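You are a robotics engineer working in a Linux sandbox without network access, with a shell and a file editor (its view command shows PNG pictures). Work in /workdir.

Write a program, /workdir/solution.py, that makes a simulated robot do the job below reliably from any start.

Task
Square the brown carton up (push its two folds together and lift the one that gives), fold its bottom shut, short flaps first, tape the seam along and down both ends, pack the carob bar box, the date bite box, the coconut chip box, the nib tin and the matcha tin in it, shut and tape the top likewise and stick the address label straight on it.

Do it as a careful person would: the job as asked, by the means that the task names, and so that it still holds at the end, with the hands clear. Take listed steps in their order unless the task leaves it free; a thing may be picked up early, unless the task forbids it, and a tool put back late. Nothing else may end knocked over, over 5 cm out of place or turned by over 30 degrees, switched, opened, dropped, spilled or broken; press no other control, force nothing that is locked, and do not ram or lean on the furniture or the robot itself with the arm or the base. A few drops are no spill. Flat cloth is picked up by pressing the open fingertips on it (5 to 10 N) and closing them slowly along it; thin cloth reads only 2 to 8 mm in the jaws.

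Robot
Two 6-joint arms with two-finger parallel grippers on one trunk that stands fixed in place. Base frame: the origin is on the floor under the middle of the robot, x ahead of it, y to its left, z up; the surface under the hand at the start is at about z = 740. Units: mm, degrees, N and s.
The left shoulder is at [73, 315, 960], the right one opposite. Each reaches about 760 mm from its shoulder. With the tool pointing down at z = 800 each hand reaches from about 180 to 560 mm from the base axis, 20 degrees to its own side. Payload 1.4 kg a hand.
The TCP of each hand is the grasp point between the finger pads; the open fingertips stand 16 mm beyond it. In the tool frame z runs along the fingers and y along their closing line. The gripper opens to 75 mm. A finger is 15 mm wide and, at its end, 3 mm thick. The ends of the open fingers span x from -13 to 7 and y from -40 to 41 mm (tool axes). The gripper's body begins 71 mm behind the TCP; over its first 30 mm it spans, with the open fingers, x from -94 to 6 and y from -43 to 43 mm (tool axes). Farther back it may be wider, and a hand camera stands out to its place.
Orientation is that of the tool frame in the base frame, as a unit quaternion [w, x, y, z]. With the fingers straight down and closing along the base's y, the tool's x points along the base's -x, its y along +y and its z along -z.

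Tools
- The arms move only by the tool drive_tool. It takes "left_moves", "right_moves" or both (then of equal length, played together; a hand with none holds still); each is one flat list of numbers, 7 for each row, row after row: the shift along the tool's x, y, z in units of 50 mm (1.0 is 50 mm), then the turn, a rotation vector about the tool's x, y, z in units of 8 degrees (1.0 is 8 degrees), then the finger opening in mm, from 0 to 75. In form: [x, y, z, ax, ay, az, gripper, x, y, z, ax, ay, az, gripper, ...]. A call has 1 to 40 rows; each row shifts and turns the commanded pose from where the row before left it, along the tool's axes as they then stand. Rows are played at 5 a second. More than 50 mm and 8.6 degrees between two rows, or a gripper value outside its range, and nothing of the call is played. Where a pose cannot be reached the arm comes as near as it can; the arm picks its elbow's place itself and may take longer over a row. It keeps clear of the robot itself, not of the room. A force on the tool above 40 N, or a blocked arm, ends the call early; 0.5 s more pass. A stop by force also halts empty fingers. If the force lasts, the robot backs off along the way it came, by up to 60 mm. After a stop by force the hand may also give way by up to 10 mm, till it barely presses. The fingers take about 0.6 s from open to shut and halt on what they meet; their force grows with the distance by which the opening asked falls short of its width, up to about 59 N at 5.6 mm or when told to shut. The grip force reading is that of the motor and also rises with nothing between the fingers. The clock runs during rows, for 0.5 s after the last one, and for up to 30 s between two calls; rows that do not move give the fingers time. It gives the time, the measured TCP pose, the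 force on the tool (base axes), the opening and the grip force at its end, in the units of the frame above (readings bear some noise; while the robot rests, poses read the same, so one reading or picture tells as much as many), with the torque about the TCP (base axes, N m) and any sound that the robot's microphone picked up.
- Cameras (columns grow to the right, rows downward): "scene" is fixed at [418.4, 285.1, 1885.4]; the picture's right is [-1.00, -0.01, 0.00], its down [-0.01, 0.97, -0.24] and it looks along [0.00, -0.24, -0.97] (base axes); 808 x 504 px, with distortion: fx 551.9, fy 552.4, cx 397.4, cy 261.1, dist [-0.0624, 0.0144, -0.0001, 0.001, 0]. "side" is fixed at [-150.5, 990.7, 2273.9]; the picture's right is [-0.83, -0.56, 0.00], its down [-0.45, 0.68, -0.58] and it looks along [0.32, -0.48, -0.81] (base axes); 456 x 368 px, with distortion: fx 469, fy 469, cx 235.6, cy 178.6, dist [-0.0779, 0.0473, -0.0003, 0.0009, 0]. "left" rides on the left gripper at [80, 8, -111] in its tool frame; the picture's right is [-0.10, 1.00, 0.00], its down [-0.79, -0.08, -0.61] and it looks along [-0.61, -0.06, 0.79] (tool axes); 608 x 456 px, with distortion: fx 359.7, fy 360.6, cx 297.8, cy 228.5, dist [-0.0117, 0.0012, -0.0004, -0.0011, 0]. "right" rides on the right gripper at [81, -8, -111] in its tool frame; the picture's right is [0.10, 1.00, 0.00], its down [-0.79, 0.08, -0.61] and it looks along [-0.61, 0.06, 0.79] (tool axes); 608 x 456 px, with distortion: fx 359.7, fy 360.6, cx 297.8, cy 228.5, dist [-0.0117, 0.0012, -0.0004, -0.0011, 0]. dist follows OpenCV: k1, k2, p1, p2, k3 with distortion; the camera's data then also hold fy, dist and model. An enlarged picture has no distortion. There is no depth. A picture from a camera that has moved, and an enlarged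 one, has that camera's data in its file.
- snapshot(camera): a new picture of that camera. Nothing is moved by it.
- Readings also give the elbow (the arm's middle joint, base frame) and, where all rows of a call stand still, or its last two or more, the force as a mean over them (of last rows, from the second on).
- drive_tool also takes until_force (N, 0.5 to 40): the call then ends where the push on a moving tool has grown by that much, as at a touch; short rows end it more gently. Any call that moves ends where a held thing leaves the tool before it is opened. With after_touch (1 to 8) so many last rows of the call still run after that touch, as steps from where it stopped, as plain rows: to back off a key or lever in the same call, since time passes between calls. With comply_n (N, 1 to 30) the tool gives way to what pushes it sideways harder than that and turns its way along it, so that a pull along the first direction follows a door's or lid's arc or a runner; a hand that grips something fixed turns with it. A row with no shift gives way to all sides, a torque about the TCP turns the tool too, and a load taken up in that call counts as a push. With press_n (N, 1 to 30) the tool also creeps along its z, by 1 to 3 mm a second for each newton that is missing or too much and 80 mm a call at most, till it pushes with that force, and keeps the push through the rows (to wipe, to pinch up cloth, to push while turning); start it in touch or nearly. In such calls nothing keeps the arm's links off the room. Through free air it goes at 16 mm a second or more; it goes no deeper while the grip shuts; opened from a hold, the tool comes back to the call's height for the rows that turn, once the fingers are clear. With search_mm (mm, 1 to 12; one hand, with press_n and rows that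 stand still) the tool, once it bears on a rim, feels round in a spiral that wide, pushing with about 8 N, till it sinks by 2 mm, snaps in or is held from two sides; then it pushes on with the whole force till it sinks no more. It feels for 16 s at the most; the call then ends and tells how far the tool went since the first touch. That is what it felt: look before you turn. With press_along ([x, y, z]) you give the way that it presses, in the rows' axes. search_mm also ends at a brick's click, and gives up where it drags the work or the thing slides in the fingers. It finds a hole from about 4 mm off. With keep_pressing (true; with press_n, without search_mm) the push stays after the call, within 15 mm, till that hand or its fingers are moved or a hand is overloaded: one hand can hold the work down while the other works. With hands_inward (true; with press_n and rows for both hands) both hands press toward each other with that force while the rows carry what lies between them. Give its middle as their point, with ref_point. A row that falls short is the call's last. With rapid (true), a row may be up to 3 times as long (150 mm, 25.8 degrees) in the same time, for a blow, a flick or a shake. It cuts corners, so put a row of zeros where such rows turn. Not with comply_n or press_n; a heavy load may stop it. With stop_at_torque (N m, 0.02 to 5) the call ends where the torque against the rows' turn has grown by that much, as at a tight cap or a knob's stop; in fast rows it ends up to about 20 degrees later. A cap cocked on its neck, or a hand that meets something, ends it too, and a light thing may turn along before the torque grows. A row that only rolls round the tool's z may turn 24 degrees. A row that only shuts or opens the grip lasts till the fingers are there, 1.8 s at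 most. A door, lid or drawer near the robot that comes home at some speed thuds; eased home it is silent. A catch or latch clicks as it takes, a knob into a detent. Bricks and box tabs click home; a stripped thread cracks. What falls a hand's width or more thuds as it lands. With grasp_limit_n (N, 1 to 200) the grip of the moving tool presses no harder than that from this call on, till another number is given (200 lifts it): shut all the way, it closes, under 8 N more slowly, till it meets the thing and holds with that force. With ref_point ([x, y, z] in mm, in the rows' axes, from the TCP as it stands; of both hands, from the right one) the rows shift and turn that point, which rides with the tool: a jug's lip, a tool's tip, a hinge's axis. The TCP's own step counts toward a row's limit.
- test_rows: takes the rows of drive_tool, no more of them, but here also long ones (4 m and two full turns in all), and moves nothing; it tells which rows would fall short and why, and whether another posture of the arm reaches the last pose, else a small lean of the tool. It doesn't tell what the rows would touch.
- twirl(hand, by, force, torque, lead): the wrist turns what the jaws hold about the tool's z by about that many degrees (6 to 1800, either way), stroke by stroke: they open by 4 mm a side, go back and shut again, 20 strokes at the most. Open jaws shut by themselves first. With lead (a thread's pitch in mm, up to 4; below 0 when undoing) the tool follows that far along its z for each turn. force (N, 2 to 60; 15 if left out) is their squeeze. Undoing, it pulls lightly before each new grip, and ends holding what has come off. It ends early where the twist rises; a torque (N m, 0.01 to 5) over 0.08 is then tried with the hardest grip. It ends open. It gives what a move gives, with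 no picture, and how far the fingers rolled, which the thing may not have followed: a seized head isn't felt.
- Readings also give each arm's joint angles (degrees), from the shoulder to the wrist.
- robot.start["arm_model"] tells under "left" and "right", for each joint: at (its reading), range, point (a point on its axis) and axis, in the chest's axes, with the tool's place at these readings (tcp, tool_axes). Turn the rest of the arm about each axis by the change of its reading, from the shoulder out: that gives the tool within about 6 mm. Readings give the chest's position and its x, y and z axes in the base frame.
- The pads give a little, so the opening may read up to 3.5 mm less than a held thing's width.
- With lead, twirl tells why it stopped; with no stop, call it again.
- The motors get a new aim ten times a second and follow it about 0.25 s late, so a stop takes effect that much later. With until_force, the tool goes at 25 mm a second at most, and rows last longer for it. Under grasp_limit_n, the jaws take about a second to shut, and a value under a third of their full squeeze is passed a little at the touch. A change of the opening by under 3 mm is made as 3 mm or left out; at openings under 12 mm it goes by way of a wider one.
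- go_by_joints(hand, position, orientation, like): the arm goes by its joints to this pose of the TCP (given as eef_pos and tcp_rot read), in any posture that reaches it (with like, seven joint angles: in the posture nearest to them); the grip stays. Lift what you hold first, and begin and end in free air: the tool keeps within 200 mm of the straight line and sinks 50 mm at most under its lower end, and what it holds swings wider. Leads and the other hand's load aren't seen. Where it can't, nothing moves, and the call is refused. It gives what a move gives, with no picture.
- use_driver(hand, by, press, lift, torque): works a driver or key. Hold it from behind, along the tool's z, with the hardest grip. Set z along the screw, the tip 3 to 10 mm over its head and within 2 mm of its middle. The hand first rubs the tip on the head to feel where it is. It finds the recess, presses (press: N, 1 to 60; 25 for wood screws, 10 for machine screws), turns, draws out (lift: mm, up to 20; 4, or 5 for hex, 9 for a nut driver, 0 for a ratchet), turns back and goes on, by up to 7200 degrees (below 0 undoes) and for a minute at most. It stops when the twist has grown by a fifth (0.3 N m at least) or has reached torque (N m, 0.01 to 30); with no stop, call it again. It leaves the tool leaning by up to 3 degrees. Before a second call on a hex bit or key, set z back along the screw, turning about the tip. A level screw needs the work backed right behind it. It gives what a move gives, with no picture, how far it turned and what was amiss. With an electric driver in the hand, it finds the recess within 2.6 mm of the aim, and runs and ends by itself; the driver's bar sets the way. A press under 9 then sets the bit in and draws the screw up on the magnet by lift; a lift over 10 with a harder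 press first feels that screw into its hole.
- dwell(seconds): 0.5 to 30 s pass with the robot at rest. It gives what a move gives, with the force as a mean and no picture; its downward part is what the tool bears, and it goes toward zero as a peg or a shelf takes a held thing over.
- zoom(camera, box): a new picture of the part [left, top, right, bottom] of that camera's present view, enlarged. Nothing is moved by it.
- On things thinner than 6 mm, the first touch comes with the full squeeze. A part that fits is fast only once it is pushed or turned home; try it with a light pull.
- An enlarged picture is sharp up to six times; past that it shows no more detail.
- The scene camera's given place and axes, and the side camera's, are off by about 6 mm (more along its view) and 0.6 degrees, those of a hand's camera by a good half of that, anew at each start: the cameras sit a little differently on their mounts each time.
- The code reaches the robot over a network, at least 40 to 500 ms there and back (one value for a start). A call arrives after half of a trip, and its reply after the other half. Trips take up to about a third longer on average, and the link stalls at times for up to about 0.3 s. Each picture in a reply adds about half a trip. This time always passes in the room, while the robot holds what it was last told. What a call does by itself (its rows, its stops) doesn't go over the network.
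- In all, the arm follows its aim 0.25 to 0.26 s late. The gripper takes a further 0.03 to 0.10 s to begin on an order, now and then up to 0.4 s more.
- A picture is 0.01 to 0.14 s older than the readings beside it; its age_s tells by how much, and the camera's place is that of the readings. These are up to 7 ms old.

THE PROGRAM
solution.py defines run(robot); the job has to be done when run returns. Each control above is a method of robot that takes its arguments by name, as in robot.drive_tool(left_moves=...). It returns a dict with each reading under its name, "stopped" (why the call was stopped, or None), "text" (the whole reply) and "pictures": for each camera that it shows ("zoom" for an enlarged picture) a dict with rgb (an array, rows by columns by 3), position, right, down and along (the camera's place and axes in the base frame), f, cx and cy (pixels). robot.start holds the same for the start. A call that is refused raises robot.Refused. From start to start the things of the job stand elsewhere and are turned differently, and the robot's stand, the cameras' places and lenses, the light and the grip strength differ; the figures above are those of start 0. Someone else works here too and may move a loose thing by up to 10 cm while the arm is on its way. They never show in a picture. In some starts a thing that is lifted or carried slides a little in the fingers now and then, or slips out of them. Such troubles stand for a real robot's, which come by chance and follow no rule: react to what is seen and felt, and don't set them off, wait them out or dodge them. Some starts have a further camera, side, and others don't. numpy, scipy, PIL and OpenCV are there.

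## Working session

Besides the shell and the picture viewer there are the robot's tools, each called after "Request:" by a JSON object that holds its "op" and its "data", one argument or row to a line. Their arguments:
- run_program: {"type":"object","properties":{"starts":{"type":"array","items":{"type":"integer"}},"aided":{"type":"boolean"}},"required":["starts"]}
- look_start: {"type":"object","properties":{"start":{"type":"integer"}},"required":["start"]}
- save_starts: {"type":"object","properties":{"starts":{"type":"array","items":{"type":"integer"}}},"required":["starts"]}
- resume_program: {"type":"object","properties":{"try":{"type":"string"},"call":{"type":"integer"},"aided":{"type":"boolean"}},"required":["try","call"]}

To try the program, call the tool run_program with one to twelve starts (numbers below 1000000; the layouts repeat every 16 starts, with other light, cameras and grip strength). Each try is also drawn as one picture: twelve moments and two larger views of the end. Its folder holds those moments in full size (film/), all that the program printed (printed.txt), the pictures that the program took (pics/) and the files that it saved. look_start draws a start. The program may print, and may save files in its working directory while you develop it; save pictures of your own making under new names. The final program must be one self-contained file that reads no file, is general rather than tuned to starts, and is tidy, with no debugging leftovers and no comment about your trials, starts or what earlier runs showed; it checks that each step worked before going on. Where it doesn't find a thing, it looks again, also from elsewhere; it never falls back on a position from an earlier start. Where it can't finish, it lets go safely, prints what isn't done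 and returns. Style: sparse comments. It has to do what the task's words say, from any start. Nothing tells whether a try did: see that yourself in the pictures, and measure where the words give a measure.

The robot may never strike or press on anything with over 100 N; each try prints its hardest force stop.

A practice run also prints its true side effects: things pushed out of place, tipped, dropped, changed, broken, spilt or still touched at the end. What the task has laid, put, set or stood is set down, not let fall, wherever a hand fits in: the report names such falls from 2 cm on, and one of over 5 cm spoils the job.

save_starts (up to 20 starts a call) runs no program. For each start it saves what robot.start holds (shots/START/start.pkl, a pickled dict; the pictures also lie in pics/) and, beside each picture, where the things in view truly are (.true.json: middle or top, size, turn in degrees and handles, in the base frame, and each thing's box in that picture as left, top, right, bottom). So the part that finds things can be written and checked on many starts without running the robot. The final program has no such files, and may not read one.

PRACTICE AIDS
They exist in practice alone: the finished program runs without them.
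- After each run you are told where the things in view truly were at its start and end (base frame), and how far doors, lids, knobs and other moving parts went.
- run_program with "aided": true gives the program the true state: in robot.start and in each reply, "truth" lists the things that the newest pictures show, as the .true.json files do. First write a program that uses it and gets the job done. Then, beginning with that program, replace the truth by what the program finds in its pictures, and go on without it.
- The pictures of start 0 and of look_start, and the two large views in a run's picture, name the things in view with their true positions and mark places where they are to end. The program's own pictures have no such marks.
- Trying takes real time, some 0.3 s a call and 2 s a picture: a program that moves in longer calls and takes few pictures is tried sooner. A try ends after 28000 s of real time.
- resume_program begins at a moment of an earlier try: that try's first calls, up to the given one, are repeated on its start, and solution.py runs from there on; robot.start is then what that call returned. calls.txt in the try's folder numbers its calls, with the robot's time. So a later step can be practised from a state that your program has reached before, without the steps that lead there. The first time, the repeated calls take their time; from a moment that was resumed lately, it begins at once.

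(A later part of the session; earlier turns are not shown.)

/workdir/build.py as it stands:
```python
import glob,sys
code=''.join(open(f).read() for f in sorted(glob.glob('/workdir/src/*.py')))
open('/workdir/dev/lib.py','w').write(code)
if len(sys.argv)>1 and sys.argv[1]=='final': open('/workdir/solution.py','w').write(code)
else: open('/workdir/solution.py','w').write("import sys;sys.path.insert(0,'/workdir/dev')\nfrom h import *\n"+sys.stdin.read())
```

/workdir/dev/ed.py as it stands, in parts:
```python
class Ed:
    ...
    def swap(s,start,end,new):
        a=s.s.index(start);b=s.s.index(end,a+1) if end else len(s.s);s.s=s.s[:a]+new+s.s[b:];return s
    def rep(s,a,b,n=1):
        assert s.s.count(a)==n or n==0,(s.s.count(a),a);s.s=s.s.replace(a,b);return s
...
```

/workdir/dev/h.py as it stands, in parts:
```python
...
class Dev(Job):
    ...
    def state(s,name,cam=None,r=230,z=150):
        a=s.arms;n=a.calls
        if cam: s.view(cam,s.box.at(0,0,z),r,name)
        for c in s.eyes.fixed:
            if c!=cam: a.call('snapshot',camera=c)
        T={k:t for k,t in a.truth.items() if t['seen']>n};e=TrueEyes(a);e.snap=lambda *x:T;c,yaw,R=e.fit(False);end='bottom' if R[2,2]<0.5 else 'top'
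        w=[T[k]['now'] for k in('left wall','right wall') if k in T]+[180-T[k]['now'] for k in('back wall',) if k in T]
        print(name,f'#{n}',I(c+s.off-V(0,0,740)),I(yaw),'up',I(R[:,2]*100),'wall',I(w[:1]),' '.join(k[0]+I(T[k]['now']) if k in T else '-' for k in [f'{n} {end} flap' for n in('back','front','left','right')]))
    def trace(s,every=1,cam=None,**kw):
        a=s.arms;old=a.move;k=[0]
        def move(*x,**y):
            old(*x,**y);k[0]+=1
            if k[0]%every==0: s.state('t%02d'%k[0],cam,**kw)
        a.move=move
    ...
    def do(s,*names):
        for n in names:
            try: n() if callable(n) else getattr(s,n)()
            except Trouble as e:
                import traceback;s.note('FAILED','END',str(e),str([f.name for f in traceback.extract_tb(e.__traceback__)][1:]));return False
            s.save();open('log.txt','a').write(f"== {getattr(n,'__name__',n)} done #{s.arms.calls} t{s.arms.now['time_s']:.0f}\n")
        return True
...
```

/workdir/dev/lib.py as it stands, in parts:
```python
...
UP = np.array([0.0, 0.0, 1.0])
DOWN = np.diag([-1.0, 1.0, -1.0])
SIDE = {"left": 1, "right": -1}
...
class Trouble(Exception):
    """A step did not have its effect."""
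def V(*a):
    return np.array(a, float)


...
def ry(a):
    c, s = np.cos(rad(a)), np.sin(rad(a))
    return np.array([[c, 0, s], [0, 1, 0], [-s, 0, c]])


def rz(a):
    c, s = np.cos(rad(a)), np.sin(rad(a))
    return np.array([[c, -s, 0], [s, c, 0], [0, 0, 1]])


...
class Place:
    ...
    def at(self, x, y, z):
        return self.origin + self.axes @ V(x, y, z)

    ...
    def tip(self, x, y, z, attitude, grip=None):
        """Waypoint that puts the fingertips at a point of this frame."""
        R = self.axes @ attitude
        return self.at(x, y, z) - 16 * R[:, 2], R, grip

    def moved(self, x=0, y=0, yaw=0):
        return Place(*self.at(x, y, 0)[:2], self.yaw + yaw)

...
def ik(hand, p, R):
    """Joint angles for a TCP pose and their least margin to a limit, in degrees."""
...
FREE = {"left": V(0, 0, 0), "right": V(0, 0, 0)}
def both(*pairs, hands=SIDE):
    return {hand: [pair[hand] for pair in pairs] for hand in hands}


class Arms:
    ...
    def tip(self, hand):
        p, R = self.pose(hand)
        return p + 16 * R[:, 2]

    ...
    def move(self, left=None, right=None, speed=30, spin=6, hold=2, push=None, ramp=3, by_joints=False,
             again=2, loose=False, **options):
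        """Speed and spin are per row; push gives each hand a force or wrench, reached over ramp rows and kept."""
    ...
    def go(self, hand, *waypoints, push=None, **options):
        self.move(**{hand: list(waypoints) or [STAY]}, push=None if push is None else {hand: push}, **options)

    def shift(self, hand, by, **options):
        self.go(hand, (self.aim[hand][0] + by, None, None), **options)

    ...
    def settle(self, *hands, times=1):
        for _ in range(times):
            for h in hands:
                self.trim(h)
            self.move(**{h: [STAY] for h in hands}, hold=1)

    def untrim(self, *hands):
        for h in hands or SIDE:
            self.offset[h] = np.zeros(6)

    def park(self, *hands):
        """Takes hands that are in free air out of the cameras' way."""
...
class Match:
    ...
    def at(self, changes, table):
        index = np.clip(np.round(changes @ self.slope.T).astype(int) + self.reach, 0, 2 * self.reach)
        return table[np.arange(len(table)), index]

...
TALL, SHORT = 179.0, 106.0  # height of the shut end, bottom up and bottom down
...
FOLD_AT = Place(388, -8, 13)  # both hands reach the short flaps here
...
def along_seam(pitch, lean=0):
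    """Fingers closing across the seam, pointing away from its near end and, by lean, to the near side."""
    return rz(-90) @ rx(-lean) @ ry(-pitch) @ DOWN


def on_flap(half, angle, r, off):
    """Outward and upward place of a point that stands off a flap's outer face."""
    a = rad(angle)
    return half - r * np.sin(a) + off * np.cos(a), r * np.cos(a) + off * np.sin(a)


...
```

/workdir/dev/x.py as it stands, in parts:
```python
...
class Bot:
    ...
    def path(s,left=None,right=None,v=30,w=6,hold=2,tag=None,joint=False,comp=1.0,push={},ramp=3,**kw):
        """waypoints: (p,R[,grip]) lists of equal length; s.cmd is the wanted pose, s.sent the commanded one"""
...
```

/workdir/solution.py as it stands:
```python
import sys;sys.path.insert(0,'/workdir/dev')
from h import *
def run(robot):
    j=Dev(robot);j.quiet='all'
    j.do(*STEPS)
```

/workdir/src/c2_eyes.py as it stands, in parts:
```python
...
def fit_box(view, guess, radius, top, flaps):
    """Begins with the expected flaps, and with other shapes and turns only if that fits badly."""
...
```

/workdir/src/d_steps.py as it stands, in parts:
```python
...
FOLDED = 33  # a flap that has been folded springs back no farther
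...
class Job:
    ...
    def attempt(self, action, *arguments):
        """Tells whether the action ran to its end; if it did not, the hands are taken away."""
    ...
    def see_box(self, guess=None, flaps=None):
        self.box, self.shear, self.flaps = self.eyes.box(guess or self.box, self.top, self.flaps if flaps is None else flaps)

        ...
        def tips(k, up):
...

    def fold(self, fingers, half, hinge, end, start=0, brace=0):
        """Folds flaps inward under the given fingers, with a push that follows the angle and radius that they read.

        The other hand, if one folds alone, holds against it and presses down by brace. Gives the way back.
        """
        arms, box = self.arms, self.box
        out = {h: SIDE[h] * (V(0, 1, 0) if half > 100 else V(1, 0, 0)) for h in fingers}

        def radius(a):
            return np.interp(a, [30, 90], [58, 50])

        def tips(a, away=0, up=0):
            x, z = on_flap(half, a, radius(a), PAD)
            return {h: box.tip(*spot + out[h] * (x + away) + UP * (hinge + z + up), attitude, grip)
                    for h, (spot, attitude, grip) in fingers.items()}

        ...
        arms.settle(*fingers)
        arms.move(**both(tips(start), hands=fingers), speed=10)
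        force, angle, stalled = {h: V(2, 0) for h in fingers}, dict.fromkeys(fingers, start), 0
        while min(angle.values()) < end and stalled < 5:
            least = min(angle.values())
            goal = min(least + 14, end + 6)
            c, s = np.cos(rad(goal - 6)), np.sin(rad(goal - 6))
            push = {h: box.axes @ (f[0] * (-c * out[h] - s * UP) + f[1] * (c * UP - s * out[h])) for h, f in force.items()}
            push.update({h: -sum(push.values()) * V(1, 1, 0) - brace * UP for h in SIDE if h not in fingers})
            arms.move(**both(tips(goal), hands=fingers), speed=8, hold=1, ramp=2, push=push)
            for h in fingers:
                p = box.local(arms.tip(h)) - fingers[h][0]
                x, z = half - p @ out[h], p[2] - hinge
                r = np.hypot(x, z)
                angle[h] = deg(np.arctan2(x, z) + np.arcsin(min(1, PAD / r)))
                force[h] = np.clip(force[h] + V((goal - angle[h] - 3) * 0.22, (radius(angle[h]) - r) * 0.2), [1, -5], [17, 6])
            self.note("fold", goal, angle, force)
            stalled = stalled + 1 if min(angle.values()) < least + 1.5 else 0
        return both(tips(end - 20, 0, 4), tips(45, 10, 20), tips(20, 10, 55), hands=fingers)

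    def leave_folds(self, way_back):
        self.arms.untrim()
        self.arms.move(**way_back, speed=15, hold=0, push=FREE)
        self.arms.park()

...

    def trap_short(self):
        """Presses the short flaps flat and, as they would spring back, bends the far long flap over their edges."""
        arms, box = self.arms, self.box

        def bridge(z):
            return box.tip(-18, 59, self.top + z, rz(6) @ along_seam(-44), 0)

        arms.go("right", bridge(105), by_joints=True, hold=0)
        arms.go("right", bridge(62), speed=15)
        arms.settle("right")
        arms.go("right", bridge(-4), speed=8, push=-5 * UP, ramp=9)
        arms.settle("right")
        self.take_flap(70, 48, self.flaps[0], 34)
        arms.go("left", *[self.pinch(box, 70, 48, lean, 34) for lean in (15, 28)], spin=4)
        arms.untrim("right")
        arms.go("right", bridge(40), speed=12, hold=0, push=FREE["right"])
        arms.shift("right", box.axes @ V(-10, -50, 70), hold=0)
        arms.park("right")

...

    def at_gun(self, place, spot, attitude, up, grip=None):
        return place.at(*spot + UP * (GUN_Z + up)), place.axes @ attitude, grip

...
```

```bash
cd /workdir && cat src/c2_eyes.py
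```

```text
TALL, SHORT = 179.0, 106.0  # height of the shut end, bottom up and bottom down
BOARD = 8
# Width, length and height of the goods, and their hues
GOODS = {"carob bar box": ((50, 120, 32), -90), "date bite box": ((48, 95, 36), 14), "coconut chip box": ((45, 90, 36), 132),
         "nib tin": ((54, 54, 38), -36), "matcha tin": ((54, 54, 38), 72)}
RED = -38
GUN = Pattern([drum(37, 8.5, 36, [57]), block((-152, -23), (-28.5, -6.5), (22, 52))])
LABEL = Pattern([block((-57, 57), (-38, 38), [75])], border=12)
SLOTS = Pattern([block((51 * s, 122 * s), (-3, 3), [12]) for s in (1, -1)])


def good_pattern(name):
    w, l, h = GOODS[name][0]
    zs = (BOARD + 4, BOARD + h)
    if w == l:
        return Pattern([drum(0, 0, w / 2, zs)], [drum(0, 0, 0.41 * w, zs[1:])])
    return Pattern([block((-w / 2, w / 2), (-l / 2, l / 2), zs)], [block((-0.3 * w, 0.3 * w), (-0.43 * l, 0.43 * l), zs[1:])])


def see_good(view, name, guess, radius):
    (w, l, _), hue = GOODS[name]
    least = 0.8 * view.wood if 0 < hue < 30 else 0.15
    place, score = good_pattern(name).find(view, view.hue(hue, least), guess, radius, 0 if w == l else 90 if radius > 60 else 25)
    return Place(*place.origin[:2], wrap(place.yaw - 90, 180) + 90), score


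def see_gun(view, guess, radius):
    place, score = GUN.find(view, view.hue(RED, 0.3), guess, radius, 180 if radius > 200 else 35)
    return Place(*place.origin[:2], wrap(place.yaw)), score


def see_label(view, guess, radius):
    """The label's x points from its overhanging end to the feeder."""
    light = cv2.morphologyEx(view.colour[..., 0], cv2.MORPH_CLOSE, np.ones((int(4 * view.scale(guess.origin)) | 1,) * 2))
    level = np.median(light[view.brown]) if view.brown.any() else np.median(light)
    white = np.clip((light - level + 0.5) / 0.6, 0, 1) * np.clip((0.8 * view.wood - np.abs(view.colour[..., 1])) / 0.12, 0, 1)
    place, score = LABEL.find(view, white.astype(np.float32), guess, radius, 90 if radius > 60 else 20)
    away = heading(place.origin - shoulder("right"))
    return Place(*place.origin[:2], wrap(place.yaw - away, 180) + away), score


def fit_flat(view, guess, radius, degrees, scaled=False):
    """Place of the flat carton, how well it shows, and by what share it looks too large."""
    def model(n):
        return guess.at(n[0], n[1], 0) + FLAT_ENDS * (1 + n[3] / 100) @ rz(guess.yaw + n[2]).T

    scale, n = view.scale(guess.origin), np.zeros(4)
    coarse = Match(view, model, FLAT_WIDTHS, n, int(scale * (1.5 * radius + 5 * degrees)) + 8)
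    n = coarse.best(grid((radius, 2), (radius, 2), (degrees, 0.7), (0, 1)), 2 * scale)
    for sigmas in ((4, 3, 3, 2), (2, 1.5, 1.5)):
        n = n + Match(view, model, FLAT_WIDTHS, n, 12).refine(V(20, 20, 5, 2 if scaled else 0.01), n * V(0, 0, 0, 1), sigmas)
    return guess.moved(*n[:3]), Match(view, model, FLAT_WIDTHS, n, 6).score(), n[3] / 100


def find_flat(view, guess, radius):
    light, size = view.colour[..., 0], int(12 * view.scale(guess.origin)) | 1
    dark = cv2.morphologyEx(light, cv2.MORPH_BLACKHAT, np.ones((size, size)))
    among_card = cv2.blur(view.brown.astype(np.float32), (3 * size, 3 * size)) > 0.6
    slots = SLOTS.find(view, np.clip(dark / 0.8, 0, 1) * among_card, guess, radius, 90)[0]
    place, score, _ = max((fit_flat(view, slots.moved(yaw=turn).moved(y=40), 10, 2) for turn in (0, 180)), key=lambda fit: fit[1])
    return Place(*place.origin[:2], wrap(place.yaw)), score


def outline(face):
    return [(a, b, 0) for a, b in zip(face, np.roll(face, -1, 0))]


def standing(top, shear, angles):
    """Faces and lines of the standing carton; the flaps are the far and near long ones, then the left and right short ones."""
    faces, lines = [], []
    for (out, half, wide, hinge), angle in zip(((V(1, 0, 0), 77, 107, 2), (V(-1, 0, 0), 77, 107, 2),
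                                               (V(0, 1, 0), 112, 72, 5.7), (V(0, -1, 0), 112, 72, 5.7)), angles):
        across, foot, edge = np.cross(UP, out), out * (half + 1), out * half + UP * (top - hinge)
        tip = edge + 75 * (np.cos(rad(angle)) * UP - np.sin(rad(angle)) * out)
        wall = V(*[foot + s * (wide + 6) * across + z * UP for s, z in ((-1, top - hinge), (-1, 0), (1, 0), (1, top - hinge))])
        flap = V(edge - wide * across, tip - wide * across, tip + wide * across, edge + wide * across)
        faces += [wall, flap]
        lines += outline(wall)[1:] + outline(flap)[:3]
    skew = V((1, np.sin(rad(shear)), 0), (0, 1, 0), (0, 0, 1))
    ends, widths = pieces(lines)
    return V(*faces) @ skew, ends @ skew, widths


def lying(angle):
    """Faces and lines of the opened carton that lies on a long wall."""
    rise = 150 * V(0, -np.cos(rad(angle)), np.sin(rad(angle))) + 3.5 * UP
    ring, x = [V(0, 111, 0), V(0, -111, 0), V(0, -111, 0) + rise, V(0, 111, 0) + rise], V(1, 0, 0)
    faces = V(*[(a - 124 * x, a + 124 * x, b + 124 * x, b - 124 * x) for a, b in zip(ring, np.roll(ring, -1, 0))])
    lines = []
    for s in (1, -1):
        lines += [(rise + a, rise + b, width) for a, b, width in (
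            (V(126 * s, -107, 0), V(126 * s, 107, 0), 0), (V(50.7 * s, -107, 0), V(50.7 * s, 107, 0), 3),
            (V(-50, 111 * s, 0), V(50, 111 * s, 0), 0), (V(51, 107 * s, 0), V(126, 107 * s, 0), 0),
            (V(-51, 107 * s, 0), V(-126, 107 * s, 0), 0))]
        lines += [(V(-124, 112 * s, 1), V(124, 112 * s, 1), 0), (V(126 * s, -107, 2), V(126 * s, 107, 2), 0)]
        lines += [(V(122 * s, y, 3), V(122 * s, y, -6) + rise, 0) for y in (111, -111)]
    return faces, *pieces(lines)


def unhidden(eye, points, faces):
    ray = eye - points
    ray /= np.linalg.norm(ray, axis=1)[:, None]
    shown = np.ones(len(points), bool)
    for corner, u, _, v in faces:
        normal = np.cross(u - corner, v - corner)
        distance = (corner - points) @ normal / (ray @ normal + 1e-9)
        hit = (points + distance[:, None] * ray - corner) @ np.linalg.pinv(V(u - corner, v - corner))
        shown &= ~((distance > 8) & np.all((hit > 0) & (hit < 1), 1))
    return shown


class Solid:
    """Fits a carton to a view. Its numbers are x, y and yaw from the guess, then those of its shape."""

    def __init__(self, view, shape, guess, numbers):
        self.view, self.shape, self.guess, self.start = view, shape, guess, np.r_[0, 0, 0, numbers].astype(float)
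        self.n, self.scale = self.start.copy(), view.scale(guess.origin + 100 * UP)

    def placed(self, n):
        place = self.guess.moved(*n[:3])
        faces, ends, widths = self.shape(*n[3:])
        return place.origin + faces @ place.axes.T, place.origin + ends @ place.axes.T, widths

    def match(self, n, mm):
        faces, ends, widths = self.placed(n)
        shown = unhidden(self.view.position, ends.mean(1), faces)
        return Match(self.view, lambda m: self.placed(m)[1], widths, n, int(mm * self.scale) + 4, shown)

    def locate(self, radius, degrees):
        changes = grid((radius, 3), (radius, 3), (degrees, 1.5))
        changes = np.c_[changes, np.zeros((len(changes), len(self.n) - 3))]
        self.n += self.match(self.n, 1.5 * radius + 2.5 * degrees).best(changes, 3 * self.scale)

    def scan(self, i, values):
        """Tries the values for one number, with a slight liking for the expected one."""
        def worth(value):
            match = self.match(np.where(np.arange(len(self.n)) == i, value, self.n), 3)
            moving = np.abs(match.slope[:, i]) > 0
            return match.strength[moving].max(1).sum() / (match.seen[moving].max(1).sum() + 3) - min(0.05, 0.003 * abs(value - self.start[i]))

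        self.n[i] = max(values, key=worth)

    def refine(self, spread):
        for sigmas in ((3, 2.5, 2), (2, 1.5, 1.5)):
            self.n += self.match(self.n, 8).refine(np.r_[8, 8, 3, spread], 0 * self.n, V(*sigmas) * self.scale)
        return self.guess.moved(*self.n[:3]), self.match(self.n, 3).score()


def fit_tube(view, guess, radius):
    solid = Solid(view, lying, guess, [90])
    solid.locate(radius, 15)
    place, score = solid.refine([4])
    return (place, solid.n[3]), score


def fit_box(view, guess, radius, top, flaps):
    """Begins with the expected flaps, and with other shapes and turns only if that fits badly."""
    shapes = [0, *flaps], [-7, *flaps], [7, *flaps], [0, *flaps[:2], 0, 0], [0, 0, 0, 55, 55], [-20, 0, 0, 0, 0]
    starts = [(0, shape) for shape in shapes] if radius < 100 else [(a, shape) for shape in shapes[::3] for a in (0, 36, -36, 72, -72)]
    fits = []
    for turn, shape in starts:
        solid = Solid(view, lambda shear, *angles: standing(top, shear, angles), guess.moved(yaw=turn), shape)
        solid.locate(radius, 18)
        for stage in range(3):
            for i in range(4, 8) if stage else ():
                solid.scan(i, np.arange(-18, 91, 6))
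            solid.refine([3, 3, 3, 3, 3])
            solid.locate(6, 3)
            place, score = solid.refine([3, 4, 4, 4, 4])
            surprise = np.minimum(np.abs(solid.n[4:] - flaps), 20).sum()
            fits.append(((place, solid.n[3], solid.n[4:].copy()), score - 0.0006 * surprise))
        if max(score for _, score in fits) > 0.845:
            break
    return max(fits, key=lambda fit: fit[1])


def sight_flat(view, flat):
    """Finds the flat carton in a hand's picture; gives its points, and the picture's lines that they lie on."""
    ends = flat.origin + FLAT_ENDS @ flat.axes.T

    def model(n):
        return view.position + ((ends - view.position) @ view.axes - n[3:]) @ from_rotvec(n[:3]) @ view.axes.T

    n, still = np.zeros(6), (0, 1)
    n += Match(view, model, FLAT_WIDTHS, n, 90).best(grid((11, 0.5), (11, 0.5), (9, 1), still, still, still), 3)
    n += Match(view, model, FLAT_WIDTHS, n, 30).best(grid((1.5, 0.3), (1.5, 0.3), (2, 0.5), still, still, (24, 4)), 2)
    rough = np.r_[n[:3], 0, 0, 0]
    for sigmas in ((6, 5, 4, 4, 3), (4, 3, 2.5, 2, 2), (2, 2, 1.5, 1.5)):
        n += Match(view, model, FLAT_WIDTHS, n, 16).refine(V(3, 3, 3, 15, 15, 15), n - rough, sigmas)
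    match = Match(view, model, FLAT_WIDTHS, n, 8)
    offset, trust = match.targets(np.zeros(6), 1.5)
    if match.score() > 0.52 and trust.sum() > 15:
        return ends.mean(1), match.middle + offset[:, None] * match.normal, match.normal * np.sqrt(trust)[:, None]


def fit_build(hand, sightings):
    """The arm's build that explains the sightings (joints, view, points, pixels, normals), and each one's error in pixels."""
    given = [(view.position, view.axes) for _, view, *_ in sightings]

    def errors(numbers):
        build = Build(hand, numbers)
        for (q, view, points, pixels, normals), camera in zip(sightings, given):
            view.position, view.axes = build.camera(q, *camera)
            yield np.sum((view.project(points) - pixels) * normals, 1)
            view.position, view.axes = camera

    fit = least_squares(lambda x: np.concatenate([*errors(x), 3 * x / Build.SPREAD]), np.zeros(18), loss="soft_l1",
                        f_scale=1.5, x_scale=Build.SPREAD, max_nfev=30)
    return Build(hand, fit.x), V(*[np.linalg.norm(e) / np.linalg.norm(s[4]) for e, s in zip(errors(fit.x), sightings)])


def vantages(hand, target, count):
    """Postures, as different as can be, in which the hand's camera looks at the target."""
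    rng, found = np.random.default_rng(0), []
    for yaw, pitch, lean, roll, distance in rng.uniform((-135, -15, -30, -60, 240), (135, 40, 30, 60, 340), (1500, 5)):
        R = rz(yaw) @ ry(-pitch) @ rx(lean) @ DOWN @ rz(roll)
        p = target - R @ (V(80, 8 * SIDE[hand], -111) + distance * V(-0.39, 0, 0.92))
        q, room = ik(hand, p, R)
        if room > 12 and 865 < p[2] < 970 and 230 < p[0] < 510 and -130 < p[1] * SIDE[hand] < 330 and links(hand, q)[3][2] > 950:
            found.append((p, R, q * V(2, 1, 1, 1, 1, 0.6)))
    chosen = found[:1]
    while len(chosen) < min(count, len(found)):
        chosen.append(max(found, key=lambda a: min(np.linalg.norm(a[2] - b[2]) for b in chosen)))
    return [(p, R, 75) for p, R, q in sorted(chosen, key=lambda a: a[2][5])]


def rim(xs, ys):
    corners = V((xs[0], ys[0]), (xs[1], ys[0]), (xs[1], ys[1]), (xs[0], ys[1]))
    return np.vstack([np.linspace(a, b, 16, endpoint=False) for a, b, _ in outline(corners)])


FLAT_RIM = rim((-125, 125), (-183, 183))


class Room:
    """The bare table, from a view in which the carton still lies flat."""
    CENTRE, HALF, STEP = V(450, -100, TABLE + 3), 700, 3

    def __init__(self, view, flat):
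        brown, known = view.plan(view.brown.astype(np.float32), self.CENTRE, self.HALF, self.STEP)
        bare = ((brown > 0.5) & (known > 0.5)).astype(np.uint8)
        carton = cv2.fillConvexPoly(np.zeros_like(bare), cv2.convexHull(self.cells(flat.origin + FLAT_ENDS[:, 0] @ flat.axes.T)), 1)
        carton = cv2.dilate(carton, np.ones((3, 3)))
        parts = ndimage.label(cv2.morphologyEx(bare | carton, cv2.MORPH_OPEN, np.ones((4, 4))))[0]
        bare = parts == parts[tuple(self.cells(flat.origin)[::-1])]
        wood = cv2.morphologyEx((bare & (carton == 0)).astype(np.uint8), cv2.MORPH_OPEN, np.ones((4, 4)))
        table = cv2.fillConvexPoly(np.zeros_like(carton), cv2.convexHull(cv2.findNonZero(wood)), 1)
        self.inland = (ndimage.distance_transform_edt(table) - ndimage.distance_transform_edt(1 - table)) * self.STEP
        taken = ndimage.binary_opening(~bare & (self.inland > 12) & (known > 0.5), np.ones((5, 5)))
        self.space = (ndimage.distance_transform_edt(~taken) - ndimage.distance_transform_edt(taken)) * self.STEP

    def cells(self, points):
        n = self.HALF // self.STEP
        return np.clip(np.round((points[..., :2] - self.CENTRE[:2]) / self.STEP) + n, 0, 2 * n).astype(np.int32)

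    def least(self, chart, places, points):
        """Least value of the chart under the points, for each place (x, y, yaw)."""
        x, y, yaw = np.moveaxis(places[..., None], -2, 0)
        spots = x + 1j * y + np.exp(1j * rad(yaw)) * (points @ [1, 1j])
        cells = self.cells(np.stack([spots.real, spots.imag], -1))
        return chart[cells[..., 1], cells[..., 0]].min(-1)

    def slack(self, middles):
        """By how many millimetres the flat carton, with its middle at these places, lies well enough to be squared."""
        yaw = middles[..., 2]
        x, y = middles[..., 0] - 75 * np.sin(rad(yaw)), middles[..., 1] + 75 * np.cos(rad(yaw))
        return np.min([self.least(self.space, middles, FLAT_RIM) - 2, self.least(self.space, middles, rim((-12, 12), (-204, 204))) - 5,
                       self.least(self.inland, middles, rim((-60, 60), (-215, 215))),
                       x - 358, 450 - x, y + 125, 100 - y, (492 + 1.9 * yaw - x - 0.9 * y) / 1.3,
                       3 * (yaw + 10 - np.maximum(y - 30, 0) / 8), 3 * (20 - yaw)], 0)

    def next_slide(self, middle):
        """End of the next straight slide on the way to a good place; None once the carton lies well."""
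        here = middle.numbers()
        if self.slack(here) >= 0:
            return None
        ticks = [np.arange(low, high, step) + (at - low) % step for low, high, step, at in
                 zip((250, -330, -130), (560, 110, 130), (8, 8, 4), here)]
        places = np.stack(np.meshgrid(*ticks, indexing="ij"), -1)
        slack = np.stack([self.slack(part) for part in places])
        clearance = np.stack([self.least(self.space, part, FLAT_RIM) for part in places])
        overhang = np.stack([np.maximum(50 - self.least(self.inland, part, np.zeros((1, 2))), 0) for part in places])
        toll, cost = 1 + np.maximum(10 - clearance, 0) ** 2 / 12 + overhang, 3 * np.maximum(18 - slack, 0) + 1e4 * (slack < 0)
        for _ in range(70):
            cost = np.minimum(cost, ndimage.minimum_filter(cost, 3, mode="nearest") + toll)
        at, steps = np.array([np.argmin(np.abs(t - v)) for t, v in zip(ticks, here)]), grid(*[(1, 1)] * 3)
        if cost[tuple(at)] > 1e4:
            raise Trouble("there is no room to square the carton")
        path = []
        while not path or cost[path[-1]] < 3 * max(18 - slack[path[-1]], 0) + 1e4 * (slack[path[-1]] < 0):
            near = np.clip(at + steps, 0, V(*cost.shape) - 1).astype(int)
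            at = near[np.argmin(cost[tuple(near.T)] + 0.01 * np.abs(steps).sum(1))]
            path.append(tuple(at))
        for i, end in reversed(list(enumerate(path))):
            allowed = min(8, *(clearance[cell] for cell in path[:i + 1])) - 3
            line = np.linspace(here, places[end], 12)[1:]
            if i < 2 or (abs(line[-1, 2] - here[2]) <= 40 and self.least(self.space, line, FLAT_RIM).min() >= allowed):
                return Place(*places[end])

    def nearest(self, wish, points):
        """The place near the wished one at which the points have room."""
        places = wish.numbers() + grid((45, 3), (60, 3), (0, 1))
        shortfall = np.maximum(22 - self.least(self.space, places, points), 0)
        return Place(*places[np.argmin(4 * shortfall + np.linalg.norm(places - wish.numbers(), axis=1))])


class Eyes:
    def __init__(self, arms):
        self.arms = arms
        pictures = arms.robot.start.get("pictures", {})
        self.fixed = {name: View(pictures[name]) for name in ("scene", "side") if name in pictures}
        self.shift = {name: np.zeros(3) for name in self.fixed}

    def look(self, camera, around=None, radius=0):
        arms, box = self.arms, None
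        if around is not None:
            whole = self.fixed[camera]
            centre, half = whole.project(around - self.shift[camera]), radius * whole.scale(around)
            half = np.minimum(half * whole.size / whole.size[1], whole.size / 2)
            centre = np.clip(centre, half, whole.size - half)
            box = [int(v) for v in (*(centre - half), *(centre + half))]
        reply = arms.call("zoom", camera=camera, box=box) if box else arms.call("snapshot", camera=camera)
        view = View(reply["pictures"]["zoom" if box else camera])
        if camera in SIDE:
            view.position, view.axes = arms.build[camera].camera(arms.joints(camera), view.position, view.axes)
        else:
            view.position = view.position + self.shift[camera]
        for h in SIDE:
            view.cover(arms.build[h].links(arms.joints(h)), arms.width(h), own=h == camera)
        return view

    def from_hand(self, target):
        """A view of the target from the nearer hand, held high."""
        hand = "left" if target[1] > 0 else "right"
        way = target - shoulder(hand)
        p = shoulder(hand) + rz(heading(way)) @ V(300, 0, 70)
        pitch = deg(np.arctan2(np.hypot(*way[:2]) - 230, 1130 - target[2])) - 24
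        self.arms.go(hand, (p, rz(heading(way)) @ ry(-np.clip(pitch, 0, 40)) @ DOWN, None), by_joints=True, hold=4)
        view = self.look(hand)
        self.arms.park(hand)
        return view

    def seek(self, what, see, around, size, radius, least):
        """Looks for a thing near where it should be, then farther afield and from elsewhere."""
        wide = max(radius, 130)
        for camera, r in (("scene", radius), *((camera, wide) for camera in self.fixed), (None, wide)):
            view = self.look(camera, around, size + r) if camera else self.from_hand(around)
            found, score = see(view, r)
            self.arms.job.saw(what, camera, view, found, score, least)
            if score > least:
                return found
        raise Trouble(f"the {what} was not found")

    def below(self, hand, see, guess, least):
        """Where a hand that is about to take a thing sees it; None if it has gone."""
        view = self.look(hand)
        found, score = see(view, guess, 45)
        self.arms.job.saw("below", hand, view, found, score, least, guess)
        return found if score > least else None

    def clear_the_view(self):
        """Chooses resting places from which the arms hide little of the table."""
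        eye = self.fixed["scene"].position
        table = block(np.linspace(220, 640, 8), np.linspace(-570, 420, 16), (TABLE + 30,))
        points = np.vstack([table, block(np.linspace(270, 560, 6), np.linspace(-170, 150, 6), (TABLE + 250,))])
        rays = (points - eye) / np.linalg.norm(points - eye, axis=1)[:, None]
        for h, s in SIDE.items():
            def hidden(pose):
                centres, radii = zip(*spheres(links(h, ik(h, *pose)[0])))
                return (np.linalg.norm(np.cross((centres - eye)[:, None], rays), axis=2) < V(*radii)[:, None] + 15).any(0).sum()

            places = [(a, shoulder(h) + rz(s * a) @ V(r, 0, 60)) for r in (235, 195, 160) for a in (12, 30, 50, 70)]
            poses = [(p, rz(s * a) @ ry(-15) @ DOWN) for a, p in places if p[1] > -445]
            self.arms.rest[h] = min(poses, key=hidden)

    def flat(self, guess, radius=30):
        return self.seek("flat carton", lambda view, r: find_flat(view, guess.moved(y=-40), r), guess.at(0, -75, 10), 190, radius, 0.58)

    def first_flat(self):
        """Finds the carton; its size tells how far off the cameras are, and the scene camera sets the frame for all."""
        flat = self.flat(self.flat(Place(420, -20, 0), 330))
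        for camera in self.fixed:
            view = self.look(camera, flat.at(0, -75, 10), 230)
            seen, score, excess = fit_flat(view, flat, 45, 2, scaled=True)
            if score > 0.58:
                self.shift[camera] += excess * (seen.origin - view.position) + flat.origin - seen.origin
        return flat

    def calibrate(self, hand, flat):
        """Learns the arm's build from what its camera sees of the flat carton."""
        arms, sightings = self.arms, []
        arms.build[hand] = Build(hand)
        for pose in vantages(hand, flat.at(0, -75, 10), 10):
            arms.go(hand, pose, by_joints=True, speed=45, spin=8, hold=3)
            view = self.look(hand)
            sighting = sight_flat(view, flat)
            if sighting:
                sightings.append((arms.joints(hand), view, *sighting))
        arms.park(hand)
        while len(sightings) >= 6:
            build, errors = fit_build(hand, sightings)
            if errors.max() < 2.5:
                self.arms.job.note("build", hand, len(sightings), errors * 10, build.numbers)
                arms.build[hand] = build
                arms.by_joints(hand, *arms.rest[hand])
                return True
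            del sightings[np.argmax(errors)]
        return False

    def tube(self, guess):
        return self.seek("opened carton", lambda view, r: fit_tube(view, guess, r), guess.at(0, 0, 90), 160, 45, 0.6)

    def box(self, guess, top, flaps):
        """Place of the standing carton, how far it is out of square, and the angles of its flaps."""
        return self.seek("carton", lambda view, r: fit_box(view, guess, r, top, flaps), guess.at(0, 0, 0.7 * top), 145, 42, 0.74)

    def gun(self, guess, radius=40):
        return self.seek("tape gun", lambda view, r: see_gun(view, guess, r), guess.at(0, 0, 50), 150, radius, 0.55)

    def good(self, name, guess, radius=70):
        return self.seek(name, lambda view, r: see_good(view, name, guess, r), guess.at(0, 0, 40), 60, radius, 0.5)

    def label(self, guess, radius=70):
        return self.seek("address label", lambda view, r: see_label(view, guess, r), guess.at(0, 0, 75), 70, radius, 0.6)
```

```bash
cd /workdir && cat dev/ed.py && cat > /tmp/r.py <<'E'
import sys;sys.path.insert(0,'/workdir/dev')
from lib import *
for box in (FOLD_AT,FOLD_AT.moved(x=20,y=-20),FOLD_AT.moved(x=-15,y=20,yaw=-8),FOLD_AT.moved(yaw=8,x=15)):
  out=[]
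  for y,pitch,lean in((55,35,15),(65,35,10),(65,45,10),(70,45,15),(70,30,8)):
    m=[]
    for top in(TALL,SHORT):
      W=[]
      for a,away,up in((0,22,50),(0,22,0),(0,0,0),(45,0,0),(90,0,0)):
        x,z=on_flap(76.7,a,58,7);W.append(box.tip(x+away,y,top-2+z+up,along_seam(pitch,lean)))
      m.append([int(ik('left',*w[:2])[1]) for w in W[:3]])
    out.append(m[0])
  print(out, [int(ik('right',*box.tip(-36,59,TALL+z,rz(6)@along_seam(-44))[:2])[1]) for z in(105,62,0)])
E
python /tmp/r.py
```

```text
class Ed:
    def __init__(s,p): s.p='/workdir/'+p;s.s=open(s.p).read()
    def swap(s,start,end,new):
        a=s.s.index(start);b=s.s.index(end,a+1) if end else len(s.s);s.s=s.s[:a]+new+s.s[b:];return s
    def rep(s,a,b,n=1):
        assert s.s.count(a)==n or n==0,(s.s.count(a),a);s.s=s.s.replace(a,b);return s
    def __enter__(s): return s
    def __exit__(s,t,*a):
        if t is None: open(s.p,'w').write(s.s)
[[-17, 0, 7], [-11, 10, 15], [12, 25, 29], [2, 17, 22], [-12, 6, 12]] [12, 12, 12]
[[-31, -14, -6], [-20, -2, 9], [0, 17, 26], [-8, 8, 19], [-24, -6, 4]] [17, 17, 17]
[[-22, -14, -1], [-16, 1, 8], [-1, 14, 19], [-16, 5, 10], [-17, 0, 6]] [-3, -3, -3]
[[-10, 11, 16], [3, 19, 23], [22, 34, 38], [15, 28, 32], [-4, 14, 18]] [10, 20, 25]
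```

```bash
cd /workdir && cp -r src src_old2 && python - <<'E'
import sys;sys.path.insert(0,'dev')
from ed import Ed
with Ed('src/d_steps.py') as e:
    e.rep('''    def fold(self, fingers, half, hinge, end, start=0, brace=0):
        """Folds flaps inward under the given fingers, with a push that follows the angle and radius that they read.

        The other hand, if one folds alone, holds against it and presses down by brace. Gives the way back.
        """''','''    def fold(self, fingers, half, hinge, end, start=0, brace=0, make_way=None):
        """Folds flaps inward under the given fingers, with a push that follows the angle and radius that they read.

        With a brace, the other hand holds against it and presses down, till it has to make way. Gives the way back.
        """''')
    e.rep('''for h in SIDE if h not in fingers})
            arms.move(**both(tips(goal)''','''for h in SIDE if brace and h not in fingers})
            arms.move(**both(tips(goal)''')
    e.rep('''            stalled = stalled + 1 if min(angle.values()) < least + 1.5 else 0
''','''            stalled = stalled + 1 if min(angle.values()) < least + 1.5 else 0
            if brace and make_way and min(angle.values()) > 38:
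                make_way()
                brace = 0
''')
    e.swap('    def trap_short(self):','    def at_gun(','''    def fold_far(self):
        """Folds the far long flap while the right hand lies across the short ones; loose, they would jam it."""
        arms, box = self.arms, self.box

        def bridge(z):
            return box.tip(-35, 59, self.top + z, rz(6) @ along_seam(-44), 0)

        def make_way():
            arms.untrim("right")
            arms.go("right", bridge(50), speed=12, hold=0, push=FREE["right"])
            arms.shift("right", box.axes @ V(-10, -50, 60), hold=0)
            arms.park("right")

        arms.go("right", bridge(105), by_joints=True, hold=0)
        arms.go("right", bridge(62), speed=15)
        arms.settle("right")
        arms.go("right", bridge(-4), speed=8, push=-5 * UP, ramp=9)
        arms.settle("right")
        way_back = self.fold({"left": (V(0, 65, 0), along_seam(45, 10), 0)}, 76.7, self.top - 2, 86, self.flaps[0], 6, make_way)
        if np.linalg.norm(arms.tip("right") - box.at(0, 0, self.top)) < 120:
            raise Trouble("the far flap stuck")
        self.leave_folds(way_back)

    def fold_near(self):
        """The far flap, pressed flat, keeps the short ones out of the near one's way."""
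        far, near = self.flaps[:2]
        way_back = self.fold({"left": (V(0, 20, 0), along_seam(27, 25), 0)}, 76.7, self.top - 2, 86, far - 4)
        self.arms.go("left", push=-10 * UP)
        way_back.update(self.fold({"right": (V(0, -15, 0), ry(-33) @ DOWN, 70)}, 76.7, self.top - 2, 86, near, 10))
        self.leave_folds(way_back)

    def fold_flaps(self):
        """Folds the short flaps, then the long ones, going by what the flaps are seen to do."""
        for _ in range(9):
            far, near, short = *self.flaps[:2], min(self.flaps[2:])
            if short < FOLDED < max(far, near):
                break
            if min(far, near) > FOLDED:
                return
            if short < FOLDED:
                place, action, outcome = self.fold_at, self.fold_short, [0, 0, 55, 55]
            elif far < FOLDED:
                place, action, outcome = self.fold_at, self.fold_far, [47, near, 85, 85]
            else:
                place, action, outcome = self.tape_at, self.fold_near, [47, 47, 85, 85]
            self.place(place, 18, 7)
            self.attempt(action)
            self.see_box(flaps=outcome)
        raise Trouble("the flaps would not stay folded")

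''')
    e.rep('''        self.box, self.shear, self.flaps = self.eyes.box(guess or self.box, self.top, self.flaps if flaps is None else flaps)''',
'''        """The flaps are taken to stand as expected, or else as they last did."""
        likely = [self.flaps] if flaps is None else [V(*flaps), self.flaps]
        self.box, self.shear, self.flaps = self.eyes.box(guess or self.box, self.top, likely)''')
with Ed('src/c2_eyes.py') as e:
    e.swap('def fit_box(','    fits = []','''def fit_box(view, guess, radius, top, likely):
    """Begins with the likely flaps, and with other shapes and turns only if they fit badly."""
    flaps = likely[0]
    shapes = [[0, *angles] for angles in likely] + [[-7, *flaps], [7, *flaps], [0, *flaps[:2], 0, 0], [0, 0, 0, 55, 55], [-20, 0, 0, 0, 0]]
    turns = (0, 36, -36, 72, -72)
    starts = [(0, shape) for shape in shapes] if radius < 100 else [(a, shape) for shape in shapes[:2] for a in turns]
''')
    e.rep('''    def box(self, guess, top, flaps):''','''    def box(self, guess, top, likely):''')
    e.rep('fit_box(view, guess, r, top, flaps), guess.at','fit_box(view, guess, r, top, likely), guess.at')
E
python build.py <<'E'
def run(robot):
    j=Dev(robot);j.quiet=('fold',)
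    j.do('fold_flaps')
    j.state('end','side')
E
cat solution.py; sed -n 148,152p runs/107_start9/calls.txt
```

```text
import sys;sys.path.insert(0,'/workdir/dev')
from h import *
def run(robot):
    j=Dev(robot);j.quiet=('fold',)
    j.do('fold_flaps')
    j.state('end','side')
148 293.7 s go_by_joints
149 294.5 s go_by_joints
150 294.6 s zoom
151 314.8 s drive_tool
152 316.3 s drive_tool
```

Request:
{"op": "resume_program", "data": {
  "try": "107_start9",
  "call": 150,
  "aided": true
}}

```text
start 9: the program ran to its end; ended at 1113 s after 343 calls; force stops 0; side effects: none; picture: runs/108_start9/film.png
truly, at the start (base frame, mm): brown carton middle [396.0, -24.0, 742.0], turned -99.0 degrees; carob bar box middle [319.0, 270.0, 764.0], turned -92.0 degrees; brown carton inside top [352.0, -18.0, 818.0], turned -99.0 degrees; date bite box middle [399.0, 267.0, 766.0], turned -92.0 degrees; coconut chip box middle [474.0, 265.0, 766.0], turned -92.0 degrees; nib tin middle [547.0, 308.0, 767.0], turned -92.0 degrees; matcha tin middle [544.0, 218.0, 767.0], turned -92.0 degrees; address label middle [749.0, -386.0, 815.0], turned -64.0 degrees; brown carton front bottom flap middle [308.0, -11.0, 742.0], turned to 0.0 degrees (shut 90.0, open 0.0); brown carton left bottom flap middle [317.0, 23.0, 748.0], turned to 0.0 degrees (shut 90.0, open 0.0); brown carton back bottom flap middle [285.0, -159.0, 751.0], turned to 0.0 degrees (shut 90.0, open 0.0); brown carton left wall middle [401.0, 10.0, 748.0], turned to 2.0 degrees (shut 90.0, open 0.0); brown carton back wall middle [373.0, -172.0, 751.0], turned to 178.0 degrees (shut 90.0, open 0.0); brown carton front top flap middle [484.0, -38.0, 742.0], turned to 0.0 degrees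 (shut 90.0, open 0.0); brown carton left top flap middle [485.0, -3.0, 748.0], turned to 0.0 degrees (shut 90.0, open 0.0); brown carton back top flap middle [461.0, -186.0, 751.0], turned to 0.0 degrees (shut 90.0, open 0.0)
truly, at the end (base frame, mm): brown carton middle [263.0, -80.0, 866.0], turned -53.0 degrees; carob bar box middle [319.0, 270.0, 764.0], turned -92.0 degrees; brown carton inside top [324.0, -34.0, 911.0], turned -53.0 degrees; date bite box middle [399.0, 267.0, 766.0], turned -92.0 degrees; coconut chip box middle [474.0, 265.0, 766.0], turned -92.0 degrees; nib tin middle [547.0, 308.0, 767.0], turned -92.0 degrees; matcha tin middle [544.0, 218.0, 767.0], turned -92.0 degrees; address label middle [749.0, -386.0, 815.0], turned -64.0 degrees; red tape gun middle [459.0, -457.0, 777.0], turned 39.0 degrees; tape gun board middle [451.0, -445.0, 744.0], turned -77.0 degrees; brown carton front bottom flap middle [262.0, -81.0, 955.0], turned to -1.4 degrees (shut 90.0, open 0.0); brown carton right bottom flap middle [372.0, -95.0, 922.0], turned to 77.2 degrees (shut 90.0, open 0.0); brown carton right wall middle [393.0, -126.0, 866.0], turned to 87.9 degrees (shut 90.0, open 0.0); brown carton right top flap middle [393.0, -126.0, 782.0], turned to -0.0 degrees (shut 90.0, open 0.0); brown carton front top flap middle [264.0, -79.0, 778.0], turned to 1.7 degrees (shut 90.0, open 0.0); snack board middle [429.0, 266.0, 744.0], turned -92.0 degrees
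truly, parts that move: brown carton front bottom flap turns from 90 (shut) to 0 (open) degrees: 0 at the start, -3.2 to 0.6 on the way, -1.4 at the end; brown carton left bottom flap turns from 90 (shut) to 0 (open) degrees: 0 at the start, 0 to 113.7 on the way, 65.7 at the end; brown carton back bottom flap turns from 90 (shut) to 0 (open) degrees: 0 at the start, -33.6 to 20 on the way, 2.7 at the end; brown carton left wall turns from 90 (shut) to 0 (open) degrees: 2 at the start, 2 to 135 on the way, 87.9 at the end; brown carton back wall turns from 90 (shut) to 0 (open) degrees: 178 at the start, 45 to 178 on the way, 92.1 at the end; brown carton front top flap turns from 90 (shut) to 0 (open) degrees: 0 at the start, -0.2 to 5.3 on the way, 1.7 at the end; brown carton left top flap turns from 90 (shut) to 0 (open) degrees: 0 at the start, 0 to 0.8 on the way, 0.7 at the end; brown carton back top flap turns from 90 (shut) to 0 (open) degrees: 0 at the start, -0.6 to 6.7 on the way, -0.6 at the end
, up to 9 N
#255 MISSED carton scene 369,-30,27 8 4,0,72,81 0.63 err 12,9,-10 true l88 b2 f-1 l65 r79
#256 saw carton scene 355,-41,38 -1 2,0,77,84 0.90 err -1,-3,0 true - - f-1 - r79
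#260 flap 3
#267 saw carton scene 381,-10,13 -4 3,0,75,77 0.86 err 0,-1,0 true l88 b2 f-1 l65 r71
#294 MISSED carton scene 355,-29,24 12 2,2,76,79 0.61 err 14,10,-14 true l88 b3 f-1 l66 r78
#295 saw carton scene 341,-40,38 -2 5,-2,75,82 0.89 err 1,-2,0 true - - f-1 - r78
#299 flap 3
#306 saw carton scene 382,-13,12 -4 5,-1,75,79 0.88 err 0,-1,0 true l88 b3 f-1 l66 r71
#318 ## the right forearm leant on something, up to 5 N
#319 ## the right forearm leant on something, up to 4 N
#333 MISSED carton scene 352,-30,21 12 18,2,77,85 0.55 err 16,10,-14 true l88 b3 f-1 l66 r78
#334 saw carton scene 337,-40,36 -2 5,-2,75,83 0.90 err 1,-2,0 true - - f-1 - r78
#338 flap 3
#345 saw carton scene 387,-14,13 -3 4,0,72,80 0.87 err 0,-1,0 true l89 b3 f-1 l66 r71
#356 ## the right forearm leant on something, up to 5 N
#357 ## the right forearm leant on something, up to 5 N
#358 ## the right forearm leant on something, up to 5 N
#361 ## the right forearm leant on something, up to 4 N
#372 MISSED carton scene 362,-29,22 12 4,3,78,85 0.58 err 17,11,-15 true l88 b3 f-1 l66 r77
#373 saw carton scene 345,-41,37 -2 5,-2,74,81 0.89 err 1,-2,0 true - - f-1 - r77
#377 flap 3
#384 saw carton scene 383,-11,12 -4 5,-1,75,77 0.87 err 0,-1,0 true l88 b3 f-1 l66 r71
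#396 ## the right forearm leant on something, up to 4 N
#411 MISSED carton scene 352,-31,24 9 13,1,76,85 0.60 err 13,8,-11 true l88 b3 f-1 l66 r77
#412 saw carton scene 340,-40,36 -2 5,-2,74,81 0.90 err 1,-2,0 true - - f-1 - r77
#416 flap 3
#423 saw carton scene 388,-13,13 -3 4,-1,73,80 0.86 err 0,-1,0 true l89 b3 f-1 l66 r71
#435 ## the right forearm leant on something, up to 4 N
#438 ## the right forearm leant on something, up to 4 N
#450 MISSED carton scene 362,-31,25 11 1,2,76,81 0.62 err 14,10,-13 true l88 b3 f-1 l66 r79
#451 saw carton scene 348,-42,38 -2 5,-2,74,83 0.88 err 1,-2,0 true - - f-1 - r79
#455 flap 3
#462 saw carton scene 385,-11,13 -4 5,-1,75,79 0.88 err 1,-1,0 true l88 b3 f-1 l66 r73
#478 ## the right forearm leant on something, up to 5 N
#489 MISSED carton scene 360,-26,21 13 4,2,61,82 0.58 err 19,12,-15 true l88 b3 f-1 l66 r77
#490 saw carton scene 342,-38,37 -2 4,-2,75,82 0.89 err 1,-2,0 true - - f-1 - r77
#490 FAILED END the flaps would not stay folded ['fold_flaps']
end #490 341,-37,126 36 up 0,-1,-100 wall 88 - f-1 - r77
```

```bash
cd /workdir && head -32 runs/108_start9/log.txt | cut -c1-150; cat mont.py; python build.py <<'E'
def run(robot):
    j=Dev(robot);j.quiet='all'
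    j.trace(2,'side',r=200,z=190)
    j.do('fold_far')
E
```

```text
#160 fold 16 7 3,0
#161 ## the right forearm leant on something, up to 5 N
#161 fold 21 9 5,0
#162 ## the right forearm leant on something, up to 6 N
#162 fold 23 15 6,0
#163 fold 29 16 8,1
#164 fold 30 19 10,1
#165 ## the right forearm leant on something, up to 5 N
#165 fold 33 29 11,1
#166 fold 43 31 13,2
#167 fold 45 54 10,2
#172 fold 68 95 3,-4
#177 MISSED carton scene 359,-29,25 11 3,2,79,85 0.63 err 14,10,-12 true l88 b2 f-1 l62 r77
#178 saw carton scene 343,-41,37 0 2,0,77,82 0.89 err -2,-3,-1 true - - f-1 - r77
#182 flap 3
#189 saw carton scene 376,-12,12 -3 3,-1,74,77 0.85 err 0,-1,0 true l89 b1 f-1 l62 r70
#199 fold 17 12 2,0
#200 fold 26 15 4,0
#201 fold 29 18 6,0
#202 fold 32 21 8,0
#203 fold 35 25 9,0
#204 fold 39 31 10,1
#205 fold 45 32 12,2
#206 ## the right forearm leant on something, up to 4 N
#206 fold 46 48 12,2
#211 fold 62 86 6,-4
#212 fold 92 113 1,-2
#217 MISSED carton scene 354,-25,17 16 2,3,83,83 0.55 err 23,14,-19 true l88 b3 f-1 l64 r78
#218 saw carton scene 329,-41,35 0 1,1,77,84 0.88 err -2,-4,-1 true - - f-1 - r78
#222 flap 3
#229 saw carton scene 389,-10,13 -4 2,-1,75,78 0.87 err 0,-1,0 true l88 b0 f-1 l64 r71
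#239 fold 16 7 3,0
import sys,glob,os
from PIL import Image,ImageDraw
# mont.py cols width names...   (names relative to the newest run unless they hold a slash)
run=os.environ.get('RUN') or sorted(glob.glob('/workdir/runs/*'))[-1]
cols,w=int(sys.argv[1]),int(sys.argv[2]);fs=[]
for n in sys.argv[3:]:
    fs+=sorted(glob.glob(n if '/' in n else f'{run}/{n}.png'))
ims=[Image.open(f).convert('RGB') for f in fs]
ims=[i.resize((w,round(i.height*w/i.width)),Image.LANCZOS) for i in ims]
h=max(i.height for i in ims);rows=-(-len(ims)//cols)
W=Image.new('RGB',(cols*w,rows*h))
for k,(i,f) in enumerate(zip(ims,fs)):
    W.paste(i,((k%cols)*w,(k//cols)*h));ImageDraw.Draw(W).text(((k%cols)*w+3,(k//cols)*h+2),os.path.basename(f)[:-4],fill=(255,255,0),stroke_width=1,stroke_fill=(0,0,0))
W.save('/workdir/pics/m.png');print(run,W.size)
```

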